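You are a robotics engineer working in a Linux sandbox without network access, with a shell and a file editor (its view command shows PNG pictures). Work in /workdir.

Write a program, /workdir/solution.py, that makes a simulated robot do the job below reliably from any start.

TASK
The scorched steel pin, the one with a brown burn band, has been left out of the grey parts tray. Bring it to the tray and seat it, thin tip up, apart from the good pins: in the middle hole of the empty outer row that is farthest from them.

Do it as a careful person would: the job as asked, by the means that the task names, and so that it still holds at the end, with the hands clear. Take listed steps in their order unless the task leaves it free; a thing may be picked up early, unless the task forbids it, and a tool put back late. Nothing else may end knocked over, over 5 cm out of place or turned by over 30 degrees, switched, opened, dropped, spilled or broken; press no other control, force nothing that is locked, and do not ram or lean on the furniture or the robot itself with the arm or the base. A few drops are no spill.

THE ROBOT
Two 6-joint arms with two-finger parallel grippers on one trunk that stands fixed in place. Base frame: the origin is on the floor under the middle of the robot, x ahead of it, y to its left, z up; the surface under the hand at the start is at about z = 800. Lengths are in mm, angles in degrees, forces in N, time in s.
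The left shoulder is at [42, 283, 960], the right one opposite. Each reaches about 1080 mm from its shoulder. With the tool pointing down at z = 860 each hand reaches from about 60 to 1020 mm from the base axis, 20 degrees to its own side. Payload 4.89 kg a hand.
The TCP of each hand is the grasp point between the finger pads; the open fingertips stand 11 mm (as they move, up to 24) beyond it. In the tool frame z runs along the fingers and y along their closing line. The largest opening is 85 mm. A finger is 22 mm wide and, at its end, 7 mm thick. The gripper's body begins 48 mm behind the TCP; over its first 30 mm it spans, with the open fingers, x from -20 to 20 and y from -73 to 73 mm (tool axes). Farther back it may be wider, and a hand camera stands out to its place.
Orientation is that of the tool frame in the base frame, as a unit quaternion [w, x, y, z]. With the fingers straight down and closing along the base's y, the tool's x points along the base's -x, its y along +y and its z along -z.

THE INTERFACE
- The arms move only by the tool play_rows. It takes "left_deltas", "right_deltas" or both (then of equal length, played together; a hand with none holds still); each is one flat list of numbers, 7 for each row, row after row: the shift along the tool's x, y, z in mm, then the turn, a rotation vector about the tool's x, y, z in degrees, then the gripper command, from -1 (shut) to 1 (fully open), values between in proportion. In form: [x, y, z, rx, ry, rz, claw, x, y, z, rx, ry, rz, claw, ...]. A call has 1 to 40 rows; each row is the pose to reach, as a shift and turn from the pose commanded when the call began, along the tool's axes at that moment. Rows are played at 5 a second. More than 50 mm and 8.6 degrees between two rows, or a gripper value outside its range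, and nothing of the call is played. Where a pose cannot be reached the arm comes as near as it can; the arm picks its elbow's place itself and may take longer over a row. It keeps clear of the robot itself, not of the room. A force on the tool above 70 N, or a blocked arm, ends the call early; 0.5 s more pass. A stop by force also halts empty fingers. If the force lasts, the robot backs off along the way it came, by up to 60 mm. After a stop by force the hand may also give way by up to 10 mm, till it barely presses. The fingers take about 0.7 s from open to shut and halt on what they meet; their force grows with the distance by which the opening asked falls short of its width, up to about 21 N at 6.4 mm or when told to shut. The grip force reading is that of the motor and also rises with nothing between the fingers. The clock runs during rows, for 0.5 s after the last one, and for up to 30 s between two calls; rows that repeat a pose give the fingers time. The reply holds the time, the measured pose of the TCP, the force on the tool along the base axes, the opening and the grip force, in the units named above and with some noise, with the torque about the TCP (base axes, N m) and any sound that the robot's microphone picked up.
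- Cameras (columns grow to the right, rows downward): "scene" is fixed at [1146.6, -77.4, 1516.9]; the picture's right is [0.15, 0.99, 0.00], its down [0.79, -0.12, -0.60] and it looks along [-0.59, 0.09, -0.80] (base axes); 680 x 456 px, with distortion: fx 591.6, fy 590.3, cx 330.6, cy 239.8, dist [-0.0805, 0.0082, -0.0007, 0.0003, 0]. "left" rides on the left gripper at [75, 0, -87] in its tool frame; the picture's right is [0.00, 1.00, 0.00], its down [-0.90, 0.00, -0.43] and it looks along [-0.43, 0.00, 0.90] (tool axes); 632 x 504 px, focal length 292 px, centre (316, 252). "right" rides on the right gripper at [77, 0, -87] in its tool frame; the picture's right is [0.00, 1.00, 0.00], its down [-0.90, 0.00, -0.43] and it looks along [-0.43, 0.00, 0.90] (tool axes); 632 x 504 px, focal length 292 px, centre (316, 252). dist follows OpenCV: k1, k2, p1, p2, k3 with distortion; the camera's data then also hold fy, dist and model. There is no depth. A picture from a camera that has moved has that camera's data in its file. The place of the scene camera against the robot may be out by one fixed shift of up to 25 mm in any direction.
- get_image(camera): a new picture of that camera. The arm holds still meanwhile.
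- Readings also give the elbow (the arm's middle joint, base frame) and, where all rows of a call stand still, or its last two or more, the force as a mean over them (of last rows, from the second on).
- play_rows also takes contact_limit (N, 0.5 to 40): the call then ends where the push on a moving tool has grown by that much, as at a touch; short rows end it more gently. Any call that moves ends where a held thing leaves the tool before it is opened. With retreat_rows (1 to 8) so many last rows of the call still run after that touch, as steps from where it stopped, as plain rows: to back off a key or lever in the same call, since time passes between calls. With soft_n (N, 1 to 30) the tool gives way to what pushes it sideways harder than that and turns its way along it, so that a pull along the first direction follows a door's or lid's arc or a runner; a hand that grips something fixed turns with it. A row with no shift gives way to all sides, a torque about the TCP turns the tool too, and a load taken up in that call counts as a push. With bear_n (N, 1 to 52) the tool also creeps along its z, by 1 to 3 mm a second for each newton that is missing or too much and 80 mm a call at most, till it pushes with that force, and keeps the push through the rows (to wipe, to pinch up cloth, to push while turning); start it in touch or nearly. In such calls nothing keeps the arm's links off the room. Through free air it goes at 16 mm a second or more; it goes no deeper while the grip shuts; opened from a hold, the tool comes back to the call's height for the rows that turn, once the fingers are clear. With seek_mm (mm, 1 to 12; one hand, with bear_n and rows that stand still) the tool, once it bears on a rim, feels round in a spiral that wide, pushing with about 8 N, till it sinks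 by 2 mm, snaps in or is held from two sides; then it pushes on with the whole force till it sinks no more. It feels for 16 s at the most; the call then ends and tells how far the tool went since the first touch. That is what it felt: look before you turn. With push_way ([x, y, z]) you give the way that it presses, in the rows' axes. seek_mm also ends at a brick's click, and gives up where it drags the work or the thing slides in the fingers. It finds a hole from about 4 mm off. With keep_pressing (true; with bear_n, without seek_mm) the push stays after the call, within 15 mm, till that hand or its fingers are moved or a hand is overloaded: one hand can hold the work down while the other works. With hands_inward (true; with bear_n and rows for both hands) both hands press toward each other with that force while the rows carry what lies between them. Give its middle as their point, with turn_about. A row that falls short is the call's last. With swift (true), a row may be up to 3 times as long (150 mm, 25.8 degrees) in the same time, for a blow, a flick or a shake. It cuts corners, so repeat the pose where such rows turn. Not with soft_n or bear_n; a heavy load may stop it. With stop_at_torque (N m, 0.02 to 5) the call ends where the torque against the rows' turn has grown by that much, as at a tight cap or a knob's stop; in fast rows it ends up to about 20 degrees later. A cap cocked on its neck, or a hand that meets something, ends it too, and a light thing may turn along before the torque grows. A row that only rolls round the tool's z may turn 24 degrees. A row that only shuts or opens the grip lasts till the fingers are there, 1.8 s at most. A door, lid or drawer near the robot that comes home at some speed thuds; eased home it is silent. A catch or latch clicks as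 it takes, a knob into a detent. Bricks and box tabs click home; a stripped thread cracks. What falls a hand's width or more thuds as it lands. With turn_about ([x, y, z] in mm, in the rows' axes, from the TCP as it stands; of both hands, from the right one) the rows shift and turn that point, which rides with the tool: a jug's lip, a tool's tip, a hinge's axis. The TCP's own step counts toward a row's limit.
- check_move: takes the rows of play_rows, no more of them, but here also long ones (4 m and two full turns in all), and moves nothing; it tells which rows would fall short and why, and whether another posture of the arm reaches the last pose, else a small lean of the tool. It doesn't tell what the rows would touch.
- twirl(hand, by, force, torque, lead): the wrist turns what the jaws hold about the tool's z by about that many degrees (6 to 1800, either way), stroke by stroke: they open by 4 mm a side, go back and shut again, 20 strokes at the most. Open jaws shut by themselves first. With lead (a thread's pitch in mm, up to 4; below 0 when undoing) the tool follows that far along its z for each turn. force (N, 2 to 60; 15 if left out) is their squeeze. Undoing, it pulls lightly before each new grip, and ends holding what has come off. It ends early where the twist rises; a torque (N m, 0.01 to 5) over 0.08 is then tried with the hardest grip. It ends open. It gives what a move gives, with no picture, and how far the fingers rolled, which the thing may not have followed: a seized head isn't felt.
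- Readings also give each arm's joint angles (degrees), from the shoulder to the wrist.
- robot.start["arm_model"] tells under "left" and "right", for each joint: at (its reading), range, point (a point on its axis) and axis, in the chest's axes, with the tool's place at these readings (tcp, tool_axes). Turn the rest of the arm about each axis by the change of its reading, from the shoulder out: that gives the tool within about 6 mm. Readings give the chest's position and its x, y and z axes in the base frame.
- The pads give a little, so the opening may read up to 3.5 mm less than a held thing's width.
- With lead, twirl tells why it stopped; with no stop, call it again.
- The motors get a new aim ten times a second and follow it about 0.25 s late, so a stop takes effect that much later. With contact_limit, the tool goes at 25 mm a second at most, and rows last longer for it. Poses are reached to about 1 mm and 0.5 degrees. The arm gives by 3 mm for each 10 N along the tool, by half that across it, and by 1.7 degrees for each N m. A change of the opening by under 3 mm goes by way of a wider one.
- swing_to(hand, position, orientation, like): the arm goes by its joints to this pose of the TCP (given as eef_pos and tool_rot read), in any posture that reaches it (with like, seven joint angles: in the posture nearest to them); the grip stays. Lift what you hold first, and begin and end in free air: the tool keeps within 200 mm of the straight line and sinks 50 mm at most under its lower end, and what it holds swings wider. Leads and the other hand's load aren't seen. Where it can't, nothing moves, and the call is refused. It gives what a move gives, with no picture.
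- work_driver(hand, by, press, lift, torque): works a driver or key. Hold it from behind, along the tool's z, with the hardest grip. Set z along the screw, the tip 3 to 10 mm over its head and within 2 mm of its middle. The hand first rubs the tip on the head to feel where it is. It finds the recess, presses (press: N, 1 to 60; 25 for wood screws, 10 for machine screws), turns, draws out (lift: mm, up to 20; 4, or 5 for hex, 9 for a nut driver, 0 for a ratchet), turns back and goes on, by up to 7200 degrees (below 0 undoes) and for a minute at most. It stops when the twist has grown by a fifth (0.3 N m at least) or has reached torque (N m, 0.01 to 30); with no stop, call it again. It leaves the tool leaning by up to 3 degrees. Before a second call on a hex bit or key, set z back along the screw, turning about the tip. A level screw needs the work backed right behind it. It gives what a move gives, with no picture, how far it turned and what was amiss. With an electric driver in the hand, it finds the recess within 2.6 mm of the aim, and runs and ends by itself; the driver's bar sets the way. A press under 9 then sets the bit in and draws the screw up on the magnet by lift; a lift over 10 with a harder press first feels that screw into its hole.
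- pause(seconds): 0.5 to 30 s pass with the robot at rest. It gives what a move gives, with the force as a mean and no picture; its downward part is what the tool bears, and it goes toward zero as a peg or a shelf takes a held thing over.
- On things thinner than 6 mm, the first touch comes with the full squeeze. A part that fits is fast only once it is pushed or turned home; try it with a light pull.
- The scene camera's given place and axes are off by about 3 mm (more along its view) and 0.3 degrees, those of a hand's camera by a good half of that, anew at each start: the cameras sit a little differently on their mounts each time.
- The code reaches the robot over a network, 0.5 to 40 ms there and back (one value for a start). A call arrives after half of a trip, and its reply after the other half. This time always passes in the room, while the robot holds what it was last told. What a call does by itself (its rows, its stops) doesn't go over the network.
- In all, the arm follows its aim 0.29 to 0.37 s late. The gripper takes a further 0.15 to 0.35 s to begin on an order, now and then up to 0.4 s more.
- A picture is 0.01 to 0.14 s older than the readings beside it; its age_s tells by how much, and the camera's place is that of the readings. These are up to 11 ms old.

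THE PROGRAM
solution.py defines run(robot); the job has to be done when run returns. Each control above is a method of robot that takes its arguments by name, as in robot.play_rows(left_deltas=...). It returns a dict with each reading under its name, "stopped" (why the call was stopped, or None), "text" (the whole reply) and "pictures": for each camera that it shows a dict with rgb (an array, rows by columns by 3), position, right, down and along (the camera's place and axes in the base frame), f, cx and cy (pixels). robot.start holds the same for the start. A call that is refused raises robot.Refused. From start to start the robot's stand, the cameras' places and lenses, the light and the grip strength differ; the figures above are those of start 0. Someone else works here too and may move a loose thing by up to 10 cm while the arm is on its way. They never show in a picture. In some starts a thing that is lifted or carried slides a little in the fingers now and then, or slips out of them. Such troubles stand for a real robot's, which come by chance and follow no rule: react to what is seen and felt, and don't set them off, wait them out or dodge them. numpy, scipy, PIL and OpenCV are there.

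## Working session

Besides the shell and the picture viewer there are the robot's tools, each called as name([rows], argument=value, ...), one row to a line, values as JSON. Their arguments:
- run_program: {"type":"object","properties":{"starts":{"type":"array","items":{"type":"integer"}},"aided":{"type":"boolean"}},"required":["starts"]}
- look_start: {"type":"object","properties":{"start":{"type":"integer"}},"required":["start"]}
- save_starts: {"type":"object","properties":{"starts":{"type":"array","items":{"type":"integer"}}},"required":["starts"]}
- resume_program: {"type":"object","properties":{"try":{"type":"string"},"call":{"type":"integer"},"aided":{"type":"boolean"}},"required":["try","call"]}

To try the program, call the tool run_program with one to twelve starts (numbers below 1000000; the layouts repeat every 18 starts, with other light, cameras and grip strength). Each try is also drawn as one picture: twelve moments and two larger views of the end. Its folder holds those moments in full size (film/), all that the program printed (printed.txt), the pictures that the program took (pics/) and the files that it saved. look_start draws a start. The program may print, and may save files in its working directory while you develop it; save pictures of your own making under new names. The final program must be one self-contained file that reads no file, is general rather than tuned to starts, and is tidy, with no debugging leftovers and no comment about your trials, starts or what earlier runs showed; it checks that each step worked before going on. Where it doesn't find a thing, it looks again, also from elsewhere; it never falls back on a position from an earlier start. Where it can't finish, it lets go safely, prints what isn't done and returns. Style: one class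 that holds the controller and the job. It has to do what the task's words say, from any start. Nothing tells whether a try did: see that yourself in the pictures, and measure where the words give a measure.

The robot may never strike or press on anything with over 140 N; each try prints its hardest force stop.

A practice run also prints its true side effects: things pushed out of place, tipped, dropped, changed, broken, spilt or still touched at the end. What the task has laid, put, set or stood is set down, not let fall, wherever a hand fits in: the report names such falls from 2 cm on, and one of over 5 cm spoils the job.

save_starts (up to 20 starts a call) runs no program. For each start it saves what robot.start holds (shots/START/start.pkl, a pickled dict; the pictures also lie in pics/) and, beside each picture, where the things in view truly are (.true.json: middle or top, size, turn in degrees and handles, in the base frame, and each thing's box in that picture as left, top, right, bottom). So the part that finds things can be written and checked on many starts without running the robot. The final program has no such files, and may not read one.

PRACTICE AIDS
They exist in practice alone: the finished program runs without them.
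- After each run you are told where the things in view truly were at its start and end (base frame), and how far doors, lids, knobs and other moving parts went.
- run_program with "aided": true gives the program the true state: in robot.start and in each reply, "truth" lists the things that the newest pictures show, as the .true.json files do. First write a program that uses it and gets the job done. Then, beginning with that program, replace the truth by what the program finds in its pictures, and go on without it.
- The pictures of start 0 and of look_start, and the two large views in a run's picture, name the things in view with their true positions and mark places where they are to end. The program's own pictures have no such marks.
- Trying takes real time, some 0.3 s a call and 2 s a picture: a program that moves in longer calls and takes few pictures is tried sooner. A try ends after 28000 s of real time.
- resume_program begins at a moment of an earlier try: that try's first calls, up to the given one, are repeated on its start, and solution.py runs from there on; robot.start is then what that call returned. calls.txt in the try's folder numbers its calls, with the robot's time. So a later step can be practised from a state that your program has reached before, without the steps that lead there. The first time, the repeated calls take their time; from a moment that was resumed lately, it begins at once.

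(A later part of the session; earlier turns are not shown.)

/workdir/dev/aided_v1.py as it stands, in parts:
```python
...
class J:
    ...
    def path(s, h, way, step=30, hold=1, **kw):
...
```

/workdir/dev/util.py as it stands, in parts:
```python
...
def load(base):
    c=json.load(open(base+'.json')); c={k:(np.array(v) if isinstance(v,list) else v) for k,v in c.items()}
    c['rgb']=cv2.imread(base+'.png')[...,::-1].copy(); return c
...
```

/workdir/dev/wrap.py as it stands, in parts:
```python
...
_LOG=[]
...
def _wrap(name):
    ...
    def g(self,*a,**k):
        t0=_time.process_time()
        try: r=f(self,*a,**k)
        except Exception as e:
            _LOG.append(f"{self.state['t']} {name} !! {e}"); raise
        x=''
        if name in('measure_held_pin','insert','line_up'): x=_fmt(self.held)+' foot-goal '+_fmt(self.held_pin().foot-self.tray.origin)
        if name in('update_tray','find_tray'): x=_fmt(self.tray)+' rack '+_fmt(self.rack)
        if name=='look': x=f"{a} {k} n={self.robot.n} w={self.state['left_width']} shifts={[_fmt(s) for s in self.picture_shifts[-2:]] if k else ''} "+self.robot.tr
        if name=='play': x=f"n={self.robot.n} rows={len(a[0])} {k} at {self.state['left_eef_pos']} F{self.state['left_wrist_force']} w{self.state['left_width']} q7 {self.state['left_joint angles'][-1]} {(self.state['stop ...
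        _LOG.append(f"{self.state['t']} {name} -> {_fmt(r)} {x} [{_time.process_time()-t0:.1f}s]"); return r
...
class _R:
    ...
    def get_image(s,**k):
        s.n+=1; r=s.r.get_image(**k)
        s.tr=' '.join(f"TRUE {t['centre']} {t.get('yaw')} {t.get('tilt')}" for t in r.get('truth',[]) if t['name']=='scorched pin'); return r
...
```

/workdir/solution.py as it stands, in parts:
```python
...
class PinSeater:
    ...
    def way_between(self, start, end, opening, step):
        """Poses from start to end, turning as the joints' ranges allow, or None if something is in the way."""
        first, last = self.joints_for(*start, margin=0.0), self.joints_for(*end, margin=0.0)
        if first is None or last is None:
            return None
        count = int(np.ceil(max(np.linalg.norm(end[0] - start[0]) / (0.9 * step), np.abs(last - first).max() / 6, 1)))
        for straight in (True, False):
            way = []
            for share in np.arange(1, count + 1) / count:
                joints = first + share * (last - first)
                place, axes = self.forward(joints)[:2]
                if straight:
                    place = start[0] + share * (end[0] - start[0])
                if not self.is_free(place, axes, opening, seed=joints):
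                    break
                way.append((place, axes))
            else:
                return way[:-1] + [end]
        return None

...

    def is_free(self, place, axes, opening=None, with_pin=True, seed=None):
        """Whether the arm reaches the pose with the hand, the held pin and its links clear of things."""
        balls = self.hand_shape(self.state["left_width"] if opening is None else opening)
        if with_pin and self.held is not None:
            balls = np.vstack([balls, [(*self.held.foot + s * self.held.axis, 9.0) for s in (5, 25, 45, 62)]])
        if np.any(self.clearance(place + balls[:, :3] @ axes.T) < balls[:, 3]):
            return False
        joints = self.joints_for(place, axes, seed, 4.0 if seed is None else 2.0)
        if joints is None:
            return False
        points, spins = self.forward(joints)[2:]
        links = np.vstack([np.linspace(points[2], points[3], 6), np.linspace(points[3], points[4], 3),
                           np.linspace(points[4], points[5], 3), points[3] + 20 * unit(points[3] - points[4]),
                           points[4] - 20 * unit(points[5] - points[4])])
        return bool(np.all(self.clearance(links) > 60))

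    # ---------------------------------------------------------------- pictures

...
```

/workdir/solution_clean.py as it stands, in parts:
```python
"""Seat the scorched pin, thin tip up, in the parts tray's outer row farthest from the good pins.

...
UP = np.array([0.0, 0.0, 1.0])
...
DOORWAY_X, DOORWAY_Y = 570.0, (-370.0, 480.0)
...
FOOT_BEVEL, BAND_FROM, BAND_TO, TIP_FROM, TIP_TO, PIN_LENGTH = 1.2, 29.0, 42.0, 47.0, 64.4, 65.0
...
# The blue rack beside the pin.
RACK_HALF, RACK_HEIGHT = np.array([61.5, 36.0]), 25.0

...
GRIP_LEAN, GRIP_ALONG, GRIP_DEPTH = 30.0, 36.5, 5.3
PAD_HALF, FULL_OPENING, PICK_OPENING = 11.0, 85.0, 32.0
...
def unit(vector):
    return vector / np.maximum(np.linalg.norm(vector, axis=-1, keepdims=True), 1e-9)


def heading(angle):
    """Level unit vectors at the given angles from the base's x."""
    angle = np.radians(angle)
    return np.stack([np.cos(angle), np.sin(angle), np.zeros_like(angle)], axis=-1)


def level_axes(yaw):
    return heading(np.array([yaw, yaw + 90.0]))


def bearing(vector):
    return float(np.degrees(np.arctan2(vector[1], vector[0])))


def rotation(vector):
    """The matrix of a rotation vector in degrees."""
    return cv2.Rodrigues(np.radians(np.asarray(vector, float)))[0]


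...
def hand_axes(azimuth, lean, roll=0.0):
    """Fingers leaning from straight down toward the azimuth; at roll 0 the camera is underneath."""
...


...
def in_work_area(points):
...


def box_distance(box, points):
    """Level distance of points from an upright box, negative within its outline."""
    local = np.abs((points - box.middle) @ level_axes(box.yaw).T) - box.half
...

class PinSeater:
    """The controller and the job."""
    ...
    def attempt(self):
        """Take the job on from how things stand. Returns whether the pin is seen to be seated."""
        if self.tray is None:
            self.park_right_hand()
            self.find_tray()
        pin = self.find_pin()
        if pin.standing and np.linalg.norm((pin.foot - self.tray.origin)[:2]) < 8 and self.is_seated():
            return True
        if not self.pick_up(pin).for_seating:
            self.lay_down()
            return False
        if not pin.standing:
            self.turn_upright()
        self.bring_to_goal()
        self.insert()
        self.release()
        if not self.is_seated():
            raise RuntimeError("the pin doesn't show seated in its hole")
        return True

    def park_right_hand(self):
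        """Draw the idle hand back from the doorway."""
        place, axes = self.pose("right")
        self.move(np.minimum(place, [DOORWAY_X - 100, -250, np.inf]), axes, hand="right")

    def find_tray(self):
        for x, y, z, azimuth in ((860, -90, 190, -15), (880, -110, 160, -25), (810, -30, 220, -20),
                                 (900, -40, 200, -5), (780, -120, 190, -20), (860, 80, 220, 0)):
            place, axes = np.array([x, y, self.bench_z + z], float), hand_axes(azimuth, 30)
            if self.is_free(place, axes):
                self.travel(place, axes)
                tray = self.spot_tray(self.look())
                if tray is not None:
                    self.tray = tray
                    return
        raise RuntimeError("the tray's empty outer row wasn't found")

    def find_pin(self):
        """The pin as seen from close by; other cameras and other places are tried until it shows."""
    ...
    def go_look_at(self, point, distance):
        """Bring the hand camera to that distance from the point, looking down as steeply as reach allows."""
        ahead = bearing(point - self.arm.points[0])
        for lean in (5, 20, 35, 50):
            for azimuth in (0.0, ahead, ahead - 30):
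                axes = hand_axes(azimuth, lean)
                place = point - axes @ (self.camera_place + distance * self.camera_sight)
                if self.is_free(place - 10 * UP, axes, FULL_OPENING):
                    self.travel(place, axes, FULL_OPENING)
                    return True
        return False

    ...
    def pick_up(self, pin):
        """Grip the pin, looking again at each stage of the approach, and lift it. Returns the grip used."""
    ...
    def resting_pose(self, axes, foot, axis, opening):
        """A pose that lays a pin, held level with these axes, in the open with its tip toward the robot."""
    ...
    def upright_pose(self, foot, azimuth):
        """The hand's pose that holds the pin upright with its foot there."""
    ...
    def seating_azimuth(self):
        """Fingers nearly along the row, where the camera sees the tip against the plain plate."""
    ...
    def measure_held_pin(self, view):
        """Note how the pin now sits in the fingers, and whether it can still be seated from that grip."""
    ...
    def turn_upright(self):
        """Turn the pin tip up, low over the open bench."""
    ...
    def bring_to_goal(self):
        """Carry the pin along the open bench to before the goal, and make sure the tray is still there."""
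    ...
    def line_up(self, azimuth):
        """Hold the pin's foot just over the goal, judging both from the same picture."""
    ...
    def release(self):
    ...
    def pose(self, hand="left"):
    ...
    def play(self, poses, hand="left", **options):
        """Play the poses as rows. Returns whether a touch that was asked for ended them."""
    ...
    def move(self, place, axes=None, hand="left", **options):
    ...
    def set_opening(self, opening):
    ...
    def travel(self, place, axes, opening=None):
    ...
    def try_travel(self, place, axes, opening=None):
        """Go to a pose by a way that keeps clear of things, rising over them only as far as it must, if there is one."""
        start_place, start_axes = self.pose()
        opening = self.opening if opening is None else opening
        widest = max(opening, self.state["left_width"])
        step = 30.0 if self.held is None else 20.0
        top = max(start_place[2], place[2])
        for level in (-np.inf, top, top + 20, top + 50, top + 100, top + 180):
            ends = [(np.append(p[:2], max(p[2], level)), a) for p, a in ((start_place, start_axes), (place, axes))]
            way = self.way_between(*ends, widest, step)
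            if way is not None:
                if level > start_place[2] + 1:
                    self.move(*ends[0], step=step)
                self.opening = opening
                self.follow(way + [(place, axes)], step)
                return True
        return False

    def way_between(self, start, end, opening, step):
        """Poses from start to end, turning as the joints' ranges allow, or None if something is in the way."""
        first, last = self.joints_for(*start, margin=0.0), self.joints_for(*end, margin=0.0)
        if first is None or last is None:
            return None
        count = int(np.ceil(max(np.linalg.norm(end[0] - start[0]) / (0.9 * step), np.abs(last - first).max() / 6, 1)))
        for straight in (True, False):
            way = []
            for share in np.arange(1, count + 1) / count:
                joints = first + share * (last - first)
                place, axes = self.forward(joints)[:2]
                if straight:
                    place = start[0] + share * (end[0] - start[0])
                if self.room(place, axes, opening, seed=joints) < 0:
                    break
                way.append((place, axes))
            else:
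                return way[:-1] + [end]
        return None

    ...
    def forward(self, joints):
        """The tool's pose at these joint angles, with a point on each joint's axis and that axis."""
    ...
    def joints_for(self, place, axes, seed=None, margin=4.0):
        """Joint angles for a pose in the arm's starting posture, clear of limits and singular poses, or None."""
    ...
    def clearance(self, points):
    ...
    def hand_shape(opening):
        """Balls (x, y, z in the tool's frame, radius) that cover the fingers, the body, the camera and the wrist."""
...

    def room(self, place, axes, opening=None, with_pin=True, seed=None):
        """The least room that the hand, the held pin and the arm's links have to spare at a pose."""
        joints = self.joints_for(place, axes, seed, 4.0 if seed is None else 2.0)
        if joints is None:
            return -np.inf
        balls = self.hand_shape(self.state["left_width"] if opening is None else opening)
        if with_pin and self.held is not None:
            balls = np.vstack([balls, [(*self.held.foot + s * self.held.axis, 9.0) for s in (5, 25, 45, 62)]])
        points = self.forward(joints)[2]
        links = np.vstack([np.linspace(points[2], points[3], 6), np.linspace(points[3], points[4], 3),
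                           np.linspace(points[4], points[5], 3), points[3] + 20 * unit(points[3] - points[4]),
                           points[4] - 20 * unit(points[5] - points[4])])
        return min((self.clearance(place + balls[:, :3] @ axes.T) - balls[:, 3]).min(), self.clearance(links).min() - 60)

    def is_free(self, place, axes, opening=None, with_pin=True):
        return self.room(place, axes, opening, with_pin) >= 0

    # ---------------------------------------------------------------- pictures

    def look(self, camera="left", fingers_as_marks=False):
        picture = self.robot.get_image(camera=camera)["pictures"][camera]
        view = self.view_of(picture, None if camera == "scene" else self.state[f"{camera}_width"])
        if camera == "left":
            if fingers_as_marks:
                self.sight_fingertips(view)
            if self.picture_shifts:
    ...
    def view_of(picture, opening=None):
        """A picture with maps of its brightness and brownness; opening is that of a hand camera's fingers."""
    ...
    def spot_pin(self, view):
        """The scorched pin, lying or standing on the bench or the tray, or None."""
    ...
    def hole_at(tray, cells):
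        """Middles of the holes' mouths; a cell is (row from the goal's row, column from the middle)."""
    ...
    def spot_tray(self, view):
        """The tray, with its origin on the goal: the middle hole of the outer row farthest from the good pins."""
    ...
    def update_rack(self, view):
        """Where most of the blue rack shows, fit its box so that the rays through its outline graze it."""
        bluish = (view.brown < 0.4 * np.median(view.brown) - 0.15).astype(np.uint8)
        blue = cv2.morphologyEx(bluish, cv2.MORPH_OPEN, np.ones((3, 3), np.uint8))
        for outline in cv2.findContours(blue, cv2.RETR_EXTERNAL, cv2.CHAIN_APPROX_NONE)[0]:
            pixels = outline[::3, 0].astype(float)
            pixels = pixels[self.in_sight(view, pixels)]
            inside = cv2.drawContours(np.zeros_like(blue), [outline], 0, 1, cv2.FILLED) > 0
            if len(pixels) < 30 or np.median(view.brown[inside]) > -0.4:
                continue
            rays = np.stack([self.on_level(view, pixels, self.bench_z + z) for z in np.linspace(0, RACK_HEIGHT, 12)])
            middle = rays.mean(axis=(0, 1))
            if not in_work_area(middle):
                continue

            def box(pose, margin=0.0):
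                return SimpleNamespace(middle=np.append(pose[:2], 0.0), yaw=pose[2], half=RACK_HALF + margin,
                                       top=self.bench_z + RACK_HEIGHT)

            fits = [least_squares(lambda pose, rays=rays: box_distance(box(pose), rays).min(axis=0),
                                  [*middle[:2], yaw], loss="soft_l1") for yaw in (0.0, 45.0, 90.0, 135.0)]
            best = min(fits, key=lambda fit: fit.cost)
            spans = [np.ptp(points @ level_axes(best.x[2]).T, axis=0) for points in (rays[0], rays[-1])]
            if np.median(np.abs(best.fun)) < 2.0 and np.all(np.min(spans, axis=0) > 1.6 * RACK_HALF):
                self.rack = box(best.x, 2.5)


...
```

```bash
cd /workdir && python3 - <<'E'
s=open('solution_clean.py').read()
def rep(a,b,n=1):
    global s
    assert s.count(a)==n,(a,s.count(a)); s=s.replace(a,b)
rep("np.array([61.5, 36.0]), 25.0","np.array([62.0, 37.0]), 25.0")
rep('''            if not in_work_area(middle):
                continue
''','''            if not in_work_area(middle) or unit(view.place - middle)[2] < 0.6:
                continue
''')
rep('"""Where most of the blue rack shows, fit its box so that the rays through its outline graze it."""','"""Where most of the blue rack shows from above, fit its box so that the rays through its outline graze it."""')
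rep('''    def park_right_hand(self):
        """Draw the idle hand back from the doorway."""
        place, axes = self.pose("right")
        self.move(np.minimum(place, [DOORWAY_X - 100, -250, np.inf]), axes, hand="right")
''','''    def make_room(self):
        """Draw the idle hand back from the doorway, and the working hand away from its side wall."""
        self.move(np.minimum(self.pose("right")[0], [DOORWAY_X - 100, -250, np.inf]), hand="right")
        self.move(np.minimum(self.pose()[0], [np.inf, DOORWAY_Y[1] - 250, np.inf]))
''')
rep("self.park_right_hand()","self.make_room()")
rep('''            if self.is_free(place, axes):
                self.travel(place, axes)
                tray = self.spot_tray(self.look())''','''            if self.try_travel(place, axes):
                tray = self.spot_tray(self.look())''')
rep('''                if self.is_free(place - 10 * UP, axes, FULL_OPENING):
                    self.travel(place, axes, FULL_OPENING)
                    return True''','''                if self.is_free(place - 10 * UP, axes, FULL_OPENING) and self.try_travel(place, axes, FULL_OPENING):
                    return True''')
rep('''                if self.is_free(place, axes):
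                    self.travel(place, axes)
                    self.measure_held_pin(self.look())''','''                if self.try_travel(place, axes):
                    self.measure_held_pin(self.look())''')
rep('''        top = max(start_place[2], place[2])
        for level in (-np.inf''','''        if not self.is_free(place, axes, opening):
            return False
        top = max(start_place[2], place[2])
        for level in (-np.inf''')
# back to a plain yes/no check
i=s.index("    def room(self"); j=s.index("    # ---------------------------------------------------------------- pictures")
s=s[:i]+'''    def is_free(self, place, axes, opening=None, with_pin=True, seed=None):
        """Whether the arm reaches the pose with the hand, the held pin and its links clear of things."""
        balls = self.hand_shape(self.state["left_width"] if opening is None else opening)
        if with_pin and self.held is not None:
            balls = np.vstack([balls, [(*self.held.foot + s * self.held.axis, 9.0) for s in (5, 25, 45, 62)]])
        if np.any(self.clearance(place + balls[:, :3] @ axes.T) < balls[:, 3]):
            return False
        joints = self.joints_for(place, axes, seed, 4.0 if seed is None else 2.0)
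        if joints is None:
            return False
        points = self.forward(joints)[2]
        links = np.vstack([np.linspace(points[2], points[3], 6), np.linspace(points[3], points[4], 3),
                           np.linspace(points[4], points[5], 3), points[3] + 20 * unit(points[3] - points[4]),
                           points[4] - 20 * unit(points[5] - points[4])])
        return bool(np.all(self.clearance(links) > 60))

'''+s[j:]
rep("if self.room(place, axes, opening, seed=joints) < 0:","if not self.is_free(place, axes, opening, seed=joints):")
open('solution_clean.py','w').write(s)
E
cat > /tmp/a.py <<'E'
import sys,glob,pickle,numpy as np
sys.path[:0]=['dev','.']
import solution_clean as S
from types import SimpleNamespace as NS
for s in sorted(int(p.split('/')[1]) for p in glob.glob('shots/*')):
    d=pickle.load(open(f'shots/{s}/start.pkl','rb')); P=S.PinSeater(NS(start=d))
    p,a=P.pose(); p=np.minimum(p,[np.inf,230,np.inf])
    w=P.way_between((p,a),(np.array([860,-90,990.]),S.hand_axes(-15,30)),85,30)
    sp=[P.spot_pin(P.view_of(d['pictures'][n],None if n=='scene' else 85)) is not None for n in ('left','scene','right')]
    print(s,P.is_free(p,a),w is not None,None if P.rack is None else np.round(P.rack.middle[:2]),''.join('x' if k else '.' for k in sp),end=' | ')
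E
python3 /tmp/a.py
```

```text
0 True True [762. 268.] xxx | 1 True True [814. 217.] .xx | 2 True True [812. 272.] xxx | 3 True True [765. 265.] xxx | 4 True True None xxx | 5 True True [814. 269.] xxx | 6 True True [763. 270.] xxx | 7 True True [810. 216.] xxx | 8 True True [810. 270.] xx. | 9 True True [765. 270.] xxx | 10 True True [815. 219.] .xx | 11 True True [812. 268.] xxx | 12 True True None xxx | 13 True True None .x. | 14 True True [813. 268.] .xx | 15 True True [812. 268.] xx. | 16 True True [815. 268.] xxx | 17 True True [813. 272.] xxx | 111 True True [765. 268.] xxx | 200 True True [814. 270.] xxx | 201 True True [763. 270.] xx. | 202 True True [811. 217.] xx. | 203 True True [815. 269.] xx. | 204 True True [765. 267.] xxx | 205 True True [815. 220.] xx. | 206 True True [814. 271.] xxx | 207 True True [762. 269.] xxx | 208 True True [816. 215.] xxx | 209 True True None xxx | 210 True True [763. 268.] xxx | 211 True True [811. 218.] .x. | 212 True True [815. 268.] .xx | 213 True True [814. 267.] .x. | 214 True True [814. 270.] xx. | 215 True True [811. 268.] xxx | 216 True True [765. 267.] xxx | 217 True True [815. 218.] xxx | 218 True True [814. 268.] xx. | 
```

```bash
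cd /workdir && cat > dev/stage.py <<'E'
# ---- staging of awkward situations (practice only) ----
def _lay(S,xy,yaw,mode,z=800.0,slide=None,along=None):
    pin=S.find_pin(); az=bearing(-pin.axis)
    if mode=='end': S.grips=lambda p:[(hand_axes(az+90,0,0),PIN_LENGTH/2,PIN_LENGTH,76.0,True)]
    else: S.grips=lambda p:[(hand_axes(az,0,0),along or 22.0,12.0,32.0,True)]
    S.pick_up(pin); h=S.held
    turned=rotation((yaw-bearing(h.level_axes@h.axis))*UP)@h.level_axes
    place=np.array([*xy,z+6.0])-turned@(h.foot+32.5*h.axis)
    off=np.zeros(3) if slide is None else np.array([*slide,0.0])
    S.travel(place-off+70*UP,turned)
    if slide is not None:
        S.move(place-off+1.5*UP,step=8); S.move(place+1.5*UP,step=5,contact_limit=6)
    else: S.move(place+8*UP,step=8,contact_limit=4)
    S.move(place-8*UP,step=1,contact_limit=3)
    S.held=None; S.set_opening(h.width+7); S.move(S.pose()[0]+60*UP,step=6)
def _stand(S,cell):
    pin=S.find_pin(); S.pick_up(pin); S.turn_upright()
    if cell is None:
        S.move(S.pose()[0]-30*UP,step=1.5,contact_limit=3); S.release(); return
    S.bring_to_goal(); S.travel(*S.upright_pose(S.tray.origin+14*UP,S.seating_azimuth())); S.line_up(S.seating_azimuth())
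    S.move(S.pose()[0]+S.hole_at(S.tray,cell)-S.tray.origin,step=10)
    p,a=S.pose(); S.move(p-8*UP,step=1,contact_limit=5)
    p,a=S.pose(); S.play([(p,a)]*2,bear_n=10,seek_mm=4,push_way=(a.T@-UP).tolist()); S.release()
def _drop(when,delay):
    """Open the fingers in mid-move, once, as a slip would."""
    f=getattr(PinSeater,when); done=[]
    def g(self,*a,**k):
        if done: return f(self,*a,**k)
        done.append(1); real=self.robot.play_rows; first=[]
        def pr(**kw):
            if not first:
                first.append(1); rows=np.array(kw['left_deltas']).reshape(-1,7); i=int(delay*(len(rows)-1))
                rows[i:,6]=-0.55; rows=np.vstack([rows,[rows[-1]]*5]); rows[-3:,6]=-1
                kw=dict(left_deltas=rows[:40].ravel().tolist())
            return real(**kw)
        self.robot.play_rows=pr
        try: return f(self,*a,**k)
        finally: self.robot.play_rows=real
    setattr(PinSeater,when,g)
def _setup(r):
    key=min(_STARTS,key=lambda s:np.linalg.norm(np.subtract(_STARTS[s],[*r.start['left_eef_pos'],*r.start['right_eef_pos']])))
    sc=_SCEN.get(key)
    if sc is None: return
    print('SCENARIO',sc)
    if sc[0]=='drop': return _drop(*sc[1:])
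    S=PinSeater(r); home=S.pose(); S.make_room(); S.find_tray()
    G=_GOAL[key]; R=G+[-110,396]; E=G-[15.5,0]
    if sc[0]=='stand': _stand(S,sc[1])
    else: _lay(S,dict(G=G,R=R,E=E)[sc[0]]+sc[1],*sc[2:])
    S.travel(np.minimum(home[0],[600,230,2000]),home[1],85.0)
    st=dict(S.state); st['arm_model']=r.start['arm_model']; st['chest position']=r.start['chest position']
    st['pictures']={c:r.get_image(camera=c)['pictures'][c] for c in('scene','right','left')}
    print('STAGED',r.tr,'after call',r.n); r.start=st; _LOG.append('======== staged')
E
cat > dev/build.py <<'E'
import sys,pickle,glob,json,numpy as np
st={};goal={}
for p in glob.glob('shots/*'):
    s=int(p.split('/')[1]); d=pickle.load(open(p+'/start.pkl','rb')); st[s]=[*d['left_eef_pos'],*d['right_eef_pos']]
    c=[x['centre'] for x in json.load(open(p+'/pics/000_scene.true.json'))['things'] if 'scorched' in x['name']][0]
    goal[s]=[875 if c[0]<820 else 925, -176 if c[1]<120 else -126]
src=open('solution_clean.py').read(); w=open('dev/wrap.py').read()
if len(sys.argv)>1:
    w=w.replace('#SETUP',f"_STARTS={st}\n_GOAL={{k:np.array(v,float) for k,v in {goal}.items()}}\n_SCEN={open(sys.argv[1]).read()}\n"+open('dev/stage.py').read())
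open('solution.py','w').write(src+w)
E
cat > dev/scen1.txt <<'E'
{200:('R',(0,-73),180,'end'),201:('R',(0,-85),180,'end'),202:('G',(-100,150),10,'across'),203:('G',(-100,100),90,'across'),
204:('G',(-90,50),-90,'across'),205:('E',(-9,60),90,'end'),206:('E',(-10,40),0,'across',800.,(35,0),8.),207:('E',(-15,0),180,'across',800.,(35,0),36.),
208:('G',(15,30),70,'across',839.),209:('stand',(1,1)),210:('stand',None),211:('G',(-215,200),100,'across',806.),
212:('E',(0,-30),-90,'end',800.,(14,0)),213:('drop','turn_upright',0.5),214:('drop','bring_to_goal',0.6),215:('drop','insert',0.5),216:('drop','line_up',0.0),217:('drop','turn_upright',0.8),218:('drop','insert',0.2)}
E
python3 dev/build.py dev/scen1.txt; python3 -c "import solution"
```

```text
(no output)
```

run_program(starts=[200,201,202,203,205,206,208,209], aided=true)

```text
start 200: the program crashed; ended at 29 s after 16 calls; force stops 0; side effects: none; picture: runs/010_start200/film.png
truly, at the start (base frame, mm): scorched pin middle [848.0, 150.0, 806.0], turned -90.0 degrees; tray front row centre hole top [925.0, -126.0, 823.0], turned -89.0 degrees; pin rack middle [815.0, 270.0, 812.0], turned -90.0 degrees; sponge middle [470.0, -590.0, 816.0]
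truly, at the end (base frame, mm): scorched pin middle [849.0, 150.0, 806.0], turned -90.0 degrees; tray front row centre hole top [925.0, -126.0, 823.0], turned -89.0 degrees; pin rack middle [815.0, 270.0, 812.0], turned -90.0 degrees; steel pin middle [1114.0, -21.0, 855.0], turned 4.0 degrees; steel pin middle [1115.0, -42.0, 855.0], turned 41.0 degrees; steel pin middle [1146.0, 0.0, 855.0], turned -43.0 degrees; parts tray middle [1052.0, -119.0, 820.0], turned -89.0 degrees; steel pin middle [1115.0, -62.0, 855.0], turned 78.0 degrees; steel pin middle [1146.0, -21.0, 855.0], turned -6.0 degrees; steel pin middle [1115.0, -82.0, 855.0], turned 115.0 degrees; steel pin middle [1147.0, -41.0, 855.0], turned 31.0 degrees; steel pin middle [1178.0, 0.0, 855.0], turned -53.0 degrees; steel pin middle [1147.0, -61.0, 855.0], turned 68.0 degrees; steel pin middle [1116.0, -103.0, 855.0], turned 152.0 degrees; steel pin middle [1178.0, -20.0, 855.0], turned -16.0 degrees; steel pin middle [1147.0, -82.0, 855.0], turned 105.0 degrees
SCENARIO ('R', (0, -73), 180, 'end')
Traceback (most recent call last):
  File "solution.py", line 1193, in run
    _setup(r); PinSeater(r).run()
    ~~~~~~^^^
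  File "solution.py", line 1184, in _setup
    else: _lay(S,dict(G=G,R=R,E=E)[sc[0]]+sc[1],*sc[2:])
          ~~~~^^^^^^^^^^^^^^^^^^^^^^^^^^^^^^^^^^^^^^^^^^
  File "solution.py", line 1145, in _lay
    S.travel(place-off+70*UP,turned)
    ~~~~~~~~^^^^^^^^^^^^^^^^^^^^^^^^
  File "solution.py", line 558, in travel
    if not self.try_travel(place, axes, opening):
           ~~~~~~~~~~~~~~~^^^^^^^^^^^^^^^^^^^^^^
  File "solution.py", line 577, in try_travel
    self.follow(way + [(place, axes)], step)
    ~~~~~~~~~~~^^^^^^^^^^^^^^^^^^^^^^^^^^^^^
  File "solution.py", line 535, in follow
    if self.play(poses + poses[-1:], hand, **options):
       ~~~~~~~~~^^^^^^^^^^^^^^^^^^^^^^^^^^^^^^^^^^^^^
  File "solution.py", line 1111, in g
    try: r=f(self,*a,**k)
           ~^^^^^^^^^^^^^
  File "solution.py", line 519, in play
    raise RuntimeError("the pin slipped out of the fingers")
RuntimeError: the pin slipped out of the fingers

Traceback (most recent call last):
  File "solution.py", line 1193, in run
    _setup(r); PinSeater(r).run()
    ~~~~~~^^^
  File "solution.py", line 1184, in _setup
    else: _lay(S,dict(G=G,R=R,E=E)[sc[0]]+sc[1],*sc[2:])
          ~~~~^^^^^^^^^^^^^^^^^^^^^^^^^^^^^^^^^^^^^^^^^^
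  File "solution.py", line 1145, in _lay
    S.travel(place-off+70*UP,turned)
    ~~~~~~~~^^^^^^^^^^^^^^^^^^^^^^^^
  File "solution.py", line 558, in travel
    if not self.try_travel(place, axes, opening):
           ~~~~~~~~~~~~~~~^^^^^^^^^^^^^^^^^^^^^^
  File "solution.py", line 577, in try_travel
    self.follow(way + [(place, axes)], step)
    ~~~~~~~~~~~^^^^^^^^^^^^^^^^^^^^^^^^^^^^^
  File "solution.py", line 535, in follow
    if self.play(poses + poses[-1:], hand, **options):
       ~~~~~~~~~^^^^^^^^^^^^^^^^^^^^^^^^^^^^^^^^^^^^^
  File "solution.py", line 1111, in g
    try: r=f(self,*a,**k)
           ~^^^^^^^^^^^^^
  File "solution.py", line 519, in play
    raise RuntimeError("the pin slipped out of the fingers")
RuntimeError: the pin slipped out of the fingers

start 201: the program ran to its end; ended at 136 s after 73 calls; force stops 0; side effects: none; picture: runs/010_start201/film.png
truly, at the start (base frame, mm): scorched pin middle [798.0, 150.0, 806.0], turned -90.0 degrees; tray front row centre hole top [875.0, -126.0, 823.0], turned -89.0 degrees; pin rack middle [765.0, 270.0, 812.0], turned -90.0 degrees
truly, at the end (base frame, mm): scorched pin middle [876.0, -126.0, 855.0], turned 10.0 degrees; tray front row centre hole top [875.0, -126.0, 823.0], turned -89.0 degrees; parts tray middle [1002.0, -119.0, 820.0], turned -89.0 degrees; steel pin middle [1065.0, -62.0, 855.0], turned 78.0 degrees; steel pin middle [1065.0, -82.0, 855.0], turned 115.0 degrees; steel pin middle [1065.0, -42.0, 855.0], turned 41.0 degrees; steel pin middle [1066.0, -103.0, 855.0], turned 152.0 degrees; steel pin middle [1064.0, -21.0, 855.0], turned 4.0 degrees; steel pin middle [1066.0, -123.0, 855.0], turned -171.0 degrees; steel pin middle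 [1067.0, -143.0, 855.0], turned -134.0 degrees; steel pin middle [1097.0, -61.0, 855.0], turned 68.0 degrees; steel pin middle [1097.0, -82.0, 855.0], turned 105.0 degrees; steel pin middle [1098.0, -102.0, 855.0], turned 142.0 degrees; steel pin middle [1098.0, -122.0, 855.0], turned 179.0 degrees; steel pin middle [1098.0, -143.0, 855.0], turned -144.0 degrees; pin rack middle [765.0, 270.0, 812.0], turned -90.0 degrees
SCENARIO ('R', (0, -85), 180, 'end')
STAGED TRUE [765.0, 184.0, 806.0] -91.0 90 after call 24
The scorched pin is seated, tip up, in the middle of the outer row.

start 202: the program ran to its end; ended at 148 s after 76 calls; force stops 0; side effects: none; picture: runs/010_start202/film.png
truly, at the start (base frame, mm): scorched pin middle [848.0, 100.0, 806.0], turned -90.0 degrees; tray front row centre hole top [925.0, -176.0, 823.0], turned -89.0 degrees; pin rack middle [815.0, 220.0, 812.0], turned -90.0 degrees
truly, at the end (base frame, mm): scorched pin middle [925.0, -176.0, 855.0], turned 44.0 degrees; tray front row centre hole top [925.0, -176.0, 823.0], turned -89.0 degrees; parts tray middle [1052.0, -169.0, 820.0], turned -89.0 degrees; pin rack middle [815.0, 220.0, 812.0], turned -90.0 degrees; steel pin middle [1115.0, -112.0, 855.0], turned 78.0 degrees; steel pin middle [1115.0, -132.0, 855.0], turned 115.0 degrees; steel pin middle [1115.0, -92.0, 855.0], turned 41.0 degrees; steel pin middle [1116.0, -153.0, 855.0], turned 152.0 degrees; steel pin middle [1114.0, -71.0, 855.0], turned 4.0 degrees; steel pin middle [1116.0, -173.0, 855.0], turned -171.0 degrees; steel pin middle [1116.0, -193.0, 855.0], turned -134.0 degrees; steel pin middle [1147.0, -111.0, 855.0], turned 68.0 degrees; steel pin middle [1147.0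, -132.0, 855.0], turned 105.0 degrees; steel pin middle [1147.0, -91.0, 855.0], turned 31.0 degrees; steel pin middle [1148.0, -152.0, 855.0], turned 142.0 degrees; steel pin middle [1146.0, -71.0, 855.0], turned -6.0 degrees
SCENARIO ('G', (-100, 150), 10, 'across')
STAGED TRUE [824.0, -29.0, 806.0] 100.0 90 after call 24
The scorched pin is seated, tip up, in the middle of the outer row.

start 203: the program ran to its end; ended at 108 s after 60 calls; force stops 0; side effects: none; picture: runs/010_start203/film.png
truly, at the start (base frame, mm): scorched pin middle [847.0, 150.0, 806.0], turned -90.0 degrees; tray front row centre hole top [925.0, -126.0, 823.0], turned -89.0 degrees; pin rack middle [815.0, 270.0, 812.0], turned -90.0 degrees
truly, at the end (base frame, mm): scorched pin middle [925.0, -125.0, 855.0], turned -1.0 degrees; tray front row centre hole top [925.0, -126.0, 823.0], turned -89.0 degrees; parts tray middle [1052.0, -118.0, 820.0], turned -89.0 degrees; pin rack middle [815.0, 270.0, 812.0], turned -90.0 degrees; steel pin middle [1115.0, -62.0, 855.0], turned 78.0 degrees; steel pin middle [1115.0, -41.0, 855.0], turned 41.0 degrees; steel pin middle [1115.0, -82.0, 855.0], turned 115.0 degrees; steel pin middle [1114.0, -21.0, 855.0], turned 4.0 degrees; steel pin middle [1116.0, -102.0, 855.0], turned 152.0 degrees; steel pin middle [1116.0, -123.0, 855.0], turned -171.0 degrees; steel pin middle [1117.0, -143.0, 855.0], turned -134.0 degrees; steel pin middle [1147.0, -61.0, 855.0], turned 68.0 degrees; steel pin middle [1147.0, -81.0, 855.0], turned 105.0 degrees; steel pin middle [1148.0, -102.0, 855.0], turned 142.0 degrees; steel pin middle [1148.0, -122.0, 855.0], turned 179.0 degrees; steel pin middle [1148.0,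 -142.0, 855.0], turned -144.0 degrees
SCENARIO ('G', (-100, 100), 90, 'across')
STAGED TRUE [823.0, -27.0, 806.0] -180.0 90 after call 27
The scorched pin is seated, tip up, in the middle of the outer row.

start 205: the program crashed; ended at 31 s after 18 calls; force stops 0; side effects: pin is still touched; picture: runs/010_start205/film.png
truly, at the start (base frame, mm): scorched pin middle [848.0, 100.0, 806.0], turned -90.0 degrees; tray front row centre hole top [925.0, -176.0, 823.0], turned -89.0 degrees; pin rack middle [815.0, 220.0, 812.0], turned -90.0 degrees
truly, at the end (base frame, mm): scorched pin middle [847.0, 100.0, 830.0], turned -90.0 degrees; tray front row centre hole top [925.0, -176.0, 823.0], turned -89.0 degrees; pin rack middle [815.0, 220.0, 812.0], turned -90.0 degrees; steel pin middle [1114.0, -71.0, 855.0], turned 4.0 degrees; steel pin middle [1115.0, -92.0, 855.0], turned 41.0 degrees; steel pin middle [1146.0, -50.0, 855.0], turned -43.0 degrees; parts tray middle [1052.0, -169.0, 820.0], turned -89.0 degrees; steel pin middle [1115.0, -112.0, 855.0], turned 78.0 degrees; steel pin middle [1146.0, -71.0, 855.0], turned -6.0 degrees; steel pin middle [1115.0, -132.0, 855.0], turned 115.0 degrees; steel pin middle [1147.0, -91.0, 855.0], turned 31.0 degrees; steel pin middle [1178.0, -50.0, 855.0], turned -53.0 degrees; steel pin middle [1147.0, -111.0, 855.0], turned 68.0 degrees; steel pin middle [1116.0, -153.0, 855.0], turned 152.0 degrees; steel pin middle [1178.0, -70.0, 855.0], turned -16.0 degrees; steel pin middle [1147.0, -132.0, 855.0], turned 105.0 degrees
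SCENARIO ('E', (-9, 60), 90, 'end')
Traceback (most recent call last):
  File "solution.py", line 1193, in run
    _setup(r); PinSeater(r).run()
    ~~~~~~^^^
  File "solution.py", line 1184, in _setup
    else: _lay(S,dict(G=G,R=R,E=E)[sc[0]]+sc[1],*sc[2:])
          ~~~~^^^^^^^^^^^^^^^^^^^^^^^^^^^^^^^^^^^^^^^^^^
  File "solution.py", line 1145, in _lay
    S.travel(place-off+70*UP,turned)
    ~~~~~~~~^^^^^^^^^^^^^^^^^^^^^^^^
  File "solution.py", line 559, in travel
    raise RuntimeError("there is no free way for the arm")
RuntimeError: there is no free way for the arm

Traceback (most recent call last):
  File "solution.py", line 1193, in run
    _setup(r); PinSeater(r).run()
    ~~~~~~^^^
  File "solution.py", line 1184, in _setup
    else: _lay(S,dict(G=G,R=R,E=E)[sc[0]]+sc[1],*sc[2:])
          ~~~~^^^^^^^^^^^^^^^^^^^^^^^^^^^^^^^^^^^^^^^^^^
  File "solution.py", line 1145, in _lay
    S.travel(place-off+70*UP,turned)
    ~~~~~~~~^^^^^^^^^^^^^^^^^^^^^^^^
  File "solution.py", line 559, in travel
    raise RuntimeError("there is no free way for the arm")
RuntimeError: there is no free way for the arm

start 206: the program crashed; ended at 29 s after 18 calls; force stops 0; side effects: pin is still touched; picture: runs/010_start206/film.png
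truly, at the start (base frame, mm): scorched pin middle [848.0, 150.0, 806.0], turned -90.0 degrees; tray front row centre hole top [925.0, -126.0, 823.0], turned -89.0 degrees; pin rack middle [815.0, 270.0, 812.0], turned -90.0 degrees
truly, at the end (base frame, mm): scorched pin middle [848.0, 149.0, 832.0], turned -89.0 degrees; tray front row centre hole top [925.0, -126.0, 823.0], turned -89.0 degrees; pin rack middle [815.0, 270.0, 812.0], turned -90.0 degrees; parts tray middle [1052.0, -119.0, 820.0], turned -89.0 degrees; sponge middle [470.0, -590.0, 816.0]
SCENARIO ('E', (-10, 40), 0, 'across', 800.0, (35, 0), 8.0)
Traceback (most recent call last):
  File "solution.py", line 1193, in run
    _setup(r); PinSeater(r).run()
    ~~~~~~^^^
  File "solution.py", line 1184, in _setup
    else: _lay(S,dict(G=G,R=R,E=E)[sc[0]]+sc[1],*sc[2:])
          ~~~~^^^^^^^^^^^^^^^^^^^^^^^^^^^^^^^^^^^^^^^^^^
  File "solution.py", line 1145, in _lay
    S.travel(place-off+70*UP,turned)
    ~~~~~~~~^^^^^^^^^^^^^^^^^^^^^^^^
  File "solution.py", line 559, in travel
    raise RuntimeError("there is no free way for the arm")
RuntimeError: there is no free way for the arm

Traceback (most recent call last):
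  File "solution.py", line 1193, in run
    _setup(r); PinSeater(r).run()
    ~~~~~~^^^
  File "solution.py", line 1184, in _setup
    else: _lay(S,dict(G=G,R=R,E=E)[sc[0]]+sc[1],*sc[2:])
          ~~~~^^^^^^^^^^^^^^^^^^^^^^^^^^^^^^^^^^^^^^^^^^
  File "solution.py", line 1145, in _lay
    S.travel(place-off+70*UP,turned)
    ~~~~~~~~^^^^^^^^^^^^^^^^^^^^^^^^
  File "solution.py", line 559, in travel
    raise RuntimeError("there is no free way for the arm")
RuntimeError: there is no free way for the arm

start 208: the program crashed; ended at 27 s after 17 calls; force stops 0; side effects: pin is still touched; picture: runs/010_start208/film.png
truly, at the start (base frame, mm): scorched pin middle [848.0, 100.0, 806.0], turned -90.0 degrees; tray front row centre hole top [925.0, -176.0, 823.0], turned -89.0 degrees; pin rack middle [815.0, 220.0, 812.0], turned -90.0 degrees; trigger lock middle [1021.0, -398.0, 1209.0], turned to -0.0 degrees (shut 0.0, open 30.0); sponge middle [470.0, -640.0, 816.0]
truly, at the end (base frame, mm): scorched pin middle [848.0, 98.0, 831.0], turned -87.0 degrees; tray front row centre hole top [925.0, -176.0, 823.0], turned -89.0 degrees; pin rack middle [815.0, 220.0, 812.0], turned -90.0 degrees; steel pin middle [1114.0, -71.0, 855.0], turned 4.0 degrees; steel pin middle [1115.0, -92.0, 855.0], turned 41.0 degrees; steel pin middle [1146.0, -50.0, 855.0], turned -43.0 degrees; parts tray middle [1052.0, -169.0, 820.0], turned -89.0 degrees; steel pin middle [1115.0, -112.0, 855.0], turned 78.0 degrees; steel pin middle [1146.0, -71.0, 855.0], turned -6.0 degrees; steel pin middle [1147.0, -91.0, 855.0], turned 31.0 degrees; steel pin middle [1115.0, -132.0, 855.0], turned 115.0 degrees; steel pin middle [1178.0, -50.0,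 855.0], turned -53.0 degrees; steel pin middle [1147.0, -111.0, 855.0], turned 68.0 degrees; steel pin middle [1116.0, -153.0, 855.0], turned 152.0 degrees; steel pin middle [1178.0, -70.0, 855.0], turned -16.0 degrees; steel pin middle [1147.0, -132.0, 855.0], turned 105.0 degrees
truly, parts that move: trigger lock turns from 0 (shut) to 30 (open) degrees: -0 at the start, -0 to -0 on the way, -0 at the end
SCENARIO ('G', (15, 30), 70, 'across', 839.0)
Traceback (most recent call last):
  File "solution.py", line 1193, in run
    _setup(r); PinSeater(r).run()
    ~~~~~~^^^
  File "solution.py", line 1184, in _setup
    else: _lay(S,dict(G=G,R=R,E=E)[sc[0]]+sc[1],*sc[2:])
          ~~~~^^^^^^^^^^^^^^^^^^^^^^^^^^^^^^^^^^^^^^^^^^
  File "solution.py", line 1145, in _lay
    S.travel(place-off+70*UP,turned)
    ~~~~~~~~^^^^^^^^^^^^^^^^^^^^^^^^
  File "solution.py", line 559, in travel
    raise RuntimeError("there is no free way for the arm")
RuntimeError: there is no free way for the arm

Traceback (most recent call last):
  File "solution.py", line 1193, in run
    _setup(r); PinSeater(r).run()
    ~~~~~~^^^
  File "solution.py", line 1184, in _setup
    else: _lay(S,dict(G=G,R=R,E=E)[sc[0]]+sc[1],*sc[2:])
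          ~~~~^^^^^^^^^^^^^^^^^^^^^^^^^^^^^^^^^^^^^^^^^^
  File "solution.py", line 1145, in _lay
    S.travel(place-off+70*UP,turned)
    ~~~~~~~~^^^^^^^^^^^^^^^^^^^^^^^^
  File "solution.py", line 559, in travel
    raise RuntimeError("there is no free way for the arm")
RuntimeError: there is no free way for the arm

start 209: the program ran to its end; ended at 124 s after 63 calls; force stops 0; side effects: none; picture: runs/010_start209/film.png
truly, at the start (base frame, mm): scorched pin middle [848.0, 150.0, 806.0], turned -90.0 degrees; tray front row centre hole top [925.0, -126.0, 823.0], turned -89.0 degrees; pin rack middle [815.0, 270.0, 812.0], turned -90.0 degrees; sponge middle [470.0, -590.0, 816.0]; wash gun middle [1024.0, -349.0, 1263.0], turned -91.0 degrees
truly, at the end (base frame, mm): scorched pin middle [926.0, -126.0, 855.0], turned 24.0 degrees; tray front row centre hole top [925.0, -126.0, 823.0], turned -89.0 degrees; parts tray middle [1052.0, -119.0, 820.0], turned -89.0 degrees; sponge middle [470.0, -590.0, 816.0]; pin rack middle [815.0, 270.0, 812.0], turned -90.0 degrees; steel pin middle [1115.0, -62.0, 855.0], turned 78.0 degrees; steel pin middle [1115.0, -82.0, 855.0], turned 115.0 degrees; steel pin middle [1115.0, -42.0, 855.0], turned 41.0 degrees; steel pin middle [1116.0, -103.0, 855.0], turned 152.0 degrees; steel pin middle [1114.0, -21.0, 855.0], turned 4.0 degrees; steel pin middle [1116.0, -123.0, 855.0], turned -171.0 degrees; steel pin middle [1117.0, -143.0, 855.0], turned -134.0 degrees; steel pin middle [1147.0, -61.0, 855.0], turned 68.0 degrees; steel pin middle [1147.0, -82.0, 855.0], turned 105.0 degrees; steel pin middle [1147.0, -41.0, 855.0], turned 31.0 degrees; steel pin middle [1148.0,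 -102.0, 855.0], turned 142.0 degrees
SCENARIO ('stand', (1, 1))
STAGED TRUE [957.0, -106.0, 855.0] 33.0 0 after call 31
The scorched pin is seated, tip up, in the middle of the outer row.
```

```bash
cd /workdir && nproc && tail -8 runs/010_start200/log.txt | cut -c1-220; tail -3 runs/010_start200/calls.txt; cat > dev/t_plan.py <<'E'
import os; os.environ['OMP_NUM_THREADS']='1'; os.environ['OPENBLAS_NUM_THREADS']='1'
import sys,pickle,time,io,contextlib,numpy as np,cv2
cv2.setNumThreads(1)
sys.path[:0]=['dev','.']
import solution_clean as S
from solution_clean import *
from types import SimpleNamespace as NS
from multiprocessing import Pool
D=pickle.load(open('shots/0/start.pkl','rb'))
GO=[(875,-126),(925,-176),(925,-126)]
class Sim(S.PinSeater):
    def __init__(s,goal,pin):
        super().__init__(NS(start=D,Refused=KeyError)); s.state=dict(D); s.true=pin; s.goal=np.array([*goal,839.]); s.ranks=[]; s.errs=[]
        s.rack=NS(middle=np.array([goal[0]-110,goal[1]+396,0.]),yaw=90.,half=RACK_HALF+2.5,top=825.); s.done=False; s.pp={h:S.PinSeater.pose(s,h) for h in('left','right')}
    def update_rack(s,v): pass
    @staticmethod
    def view_of(p,o=None): return None
    def pose(s,hand='left'): return s.pp[hand] if hasattr(s,'pp') else super().pose(hand)
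    def play(s,poses,hand='left',**o):
        s.pp[hand]=s.aim[hand]=poses[-1]
        s.state['left_width']=max(s.opening,s.gw) if getattr(s,'gw',0) else s.opening
        return False
    def look(s,*a,**k): return None
    def spot_tray(s,v): return NS(origin=s.goal.copy(),yaw=1.0,first_filled_row=6)
    def spot_pin(s,v): return NS(**vars(s.true))
    def close_in(s,pin,grip): s.move(grip.place,grip.axes); s.gw=grip.width; s.ranks.append(grip.rank); return pin
    def measure_held_pin(s,v): pass
    def update_tray(s,v): return True
    def lay_down(s):
        h=s.held; pose=s.resting_pose(h.level_axes,h.foot,h.axis,h.width+12); super().lay_down(); s.gw=0
        s.true=NS(foot=pose[0]+pose[1]@h.foot,axis=pose[1]@h.axis,standing=False)
    def insert(s):
        az=s.seating_azimuth(); s.travel(*s.upright_pose(s.tray.origin+14*UP,az)); s.move(*s.upright_pose(s.tray.origin-16*UP,az)); s.gw=0
    def is_seated(s):
        axes = hand_axes(s.seating_azimuth(), 90 - GRIP_LEAN, 180)
        s.travel(s.tray.origin + 35 * UP - 70 * axes[:, 2], axes, PICK_OPENING); return True
def job(a):
    L,x,y,z,yaw=a; g=GO[L]; ax=heading(float(yaw)) if yaw is not None else UP
    pin=NS(foot=np.array([g[0]+x,g[1]+y,z])-(32.5*ax if yaw is not None else 0),axis=ax,standing=yaw is None)
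    P=Sim(g,pin); t=time.process_time()
    if z<830 and yaw is not None:
        pts=pin.foot+np.linspace(0,65,8)[:,None]*ax
        if box_distance(P.rack,pts).min()<3.5: return a,'-',0
    try:
        for k in range(3):
            if P.attempt(): return a,str(P.ranks),time.process_time()-t
        return a,'!loop',0
    except RuntimeError as e: return a,'!'+str(e)+str(P.ranks),time.process_time()-t
if __name__=='__main__':
    mode=sys.argv[1]; L=int(sys.argv[2])
    xs,ys,z={'bench':([-190,-140,-90,-60,-40,-25],[-200,-120,-40,40,120,200,280,320],806.),'tray':([0,30,60,100],[-120,-60,0,60,120],845.),
      'rack':([-190,-160,-140,-110,-80,-60,-20],[290,305,315,325,345,380],806.)}[mode]
    yaws=[180,135,90,45,0,-45,-90,-135] if mode!='rack' else [180,165,150,-165,-150,90,-90,0]
    A=[(L,x,y,z,w) for x in xs for y in ys for w in yaws]
    R=Pool(os.cpu_count()).map(job,A,4); res={a:r for a,r,t in R}
    codes={}
    def c(r):
        if r=='-': return '-'
        if r[0]=='!': return codes.setdefault(r.split('[')[0]+('(held)' if not r.endswith('[]') else ''),'ABCDEFGH'[len(codes)])
        k=eval(r); return '.' if len(k)==1 else ('e' if k[0]>=86 else 'r')
    print('yaws',yaws); print('     '+' '.join(f'{y:8d}' for y in ys))
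    for x in xs: print(f'{x:4d} '+' '.join(''.join(c(res[(L,x,y,z,w)]) for w in yaws) for y in ys))
    print(codes,'max cpu',max(t for a,r,t in R))
E
time python3 dev/t_plan.py bench 1
```

```text
2
19.6 play -> False n=10 rows=6 {'contact_limit': 4} at [846.7, 149.9, 822.2] F[-0.5, -0.3, -0.6] w76.5 q7 99.3  [0.0s]
22.6 play -> True n=11 rows=18 {'contact_limit': 3} at [847.4, 149.6, 814.2] F[-0.1, -0.3, 1.0] w76.5 q7 99.3 stopped in row 12 (left hand): the force on the tool changed by as muc [0.0s]
23.7 play -> False n=12 rows=2 {} at [847.2, 148.2, 818.1] F[0.4, 0.3, -0.1] w76.5 q7 99.5  [0.0s]
23.7 look -> view () {'fingers_as_marks': True} n=13 w=76.5 shifts=[] TRUE [848.0, 150.0, 806.0] -90.0 90 [0.1s]
23.7 close_in -> {foot=[879.8,148.7,806.6] axis=[-1.0,-0.01,-0.0] match=0.6977315 standing=False}  [0.2s]
26.1 play -> False n=14 rows=5 {} at [847.2, 148.2, 818.3] F[0.8, 0.4, 0.4] w64.6 q7 99.5  [0.0s]
27.8 play -> False n=15 rows=5 {} at [847.2, 148.0, 844.7] F[0.1, -0.7, 0.4] w53.1 q7 99.5  [0.0s]
28.6 play !! the pin slipped out of the fingers
14 26.1 s play_rows
15 27.8 s play_rows
16 28.6 s play_rows
yaws [180, 135, 90, 45, 0, -45, -90, -135]
         -200     -120      -40       40      120      200      280      320
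-190 AAAAAAAA B..eerBe ...errre ....rrr. ....rrr. ....rr.. ........ ..r.r...
-140 AAAAAAAA B.reAAAe ...erree ...rrrr. ....rrr. ....rr.. ....rr.. e---r---
 -90 CCCCCCCC ArAAAAAA ..reAAAe ...errre ...rrrr. ...rrrr. ....rr.. e---e---
 -60 CCCCCCCC AAAAAAAA r.AAAAAA ...AAreA ...Arrr. ...rrrr. ...rrrr. r-rrD-rr
 -40 CCCCCCCC AAAAAAAA ArAAAAAA .AeAAAeA .AeArreA ...rrrr. ...rrrr. ..rrrrr.
 -25 CCCCCCCC AAAAAAAA AAAAAAAA AAAAAAAA AAAArAAA e..errrr ...rrrr. ..rrrrr.
{'!the hand has no room to grip the pin where it lies': 'A', '!there is no free way for the arm': 'B', "!the scorched pin wasn't found": 'C', '!there is no free way for the arm(held)': 'D'} max cpu 25.644152153999983
real	5m52.226s
user	11m1.295s
sys	0m0.248s
```

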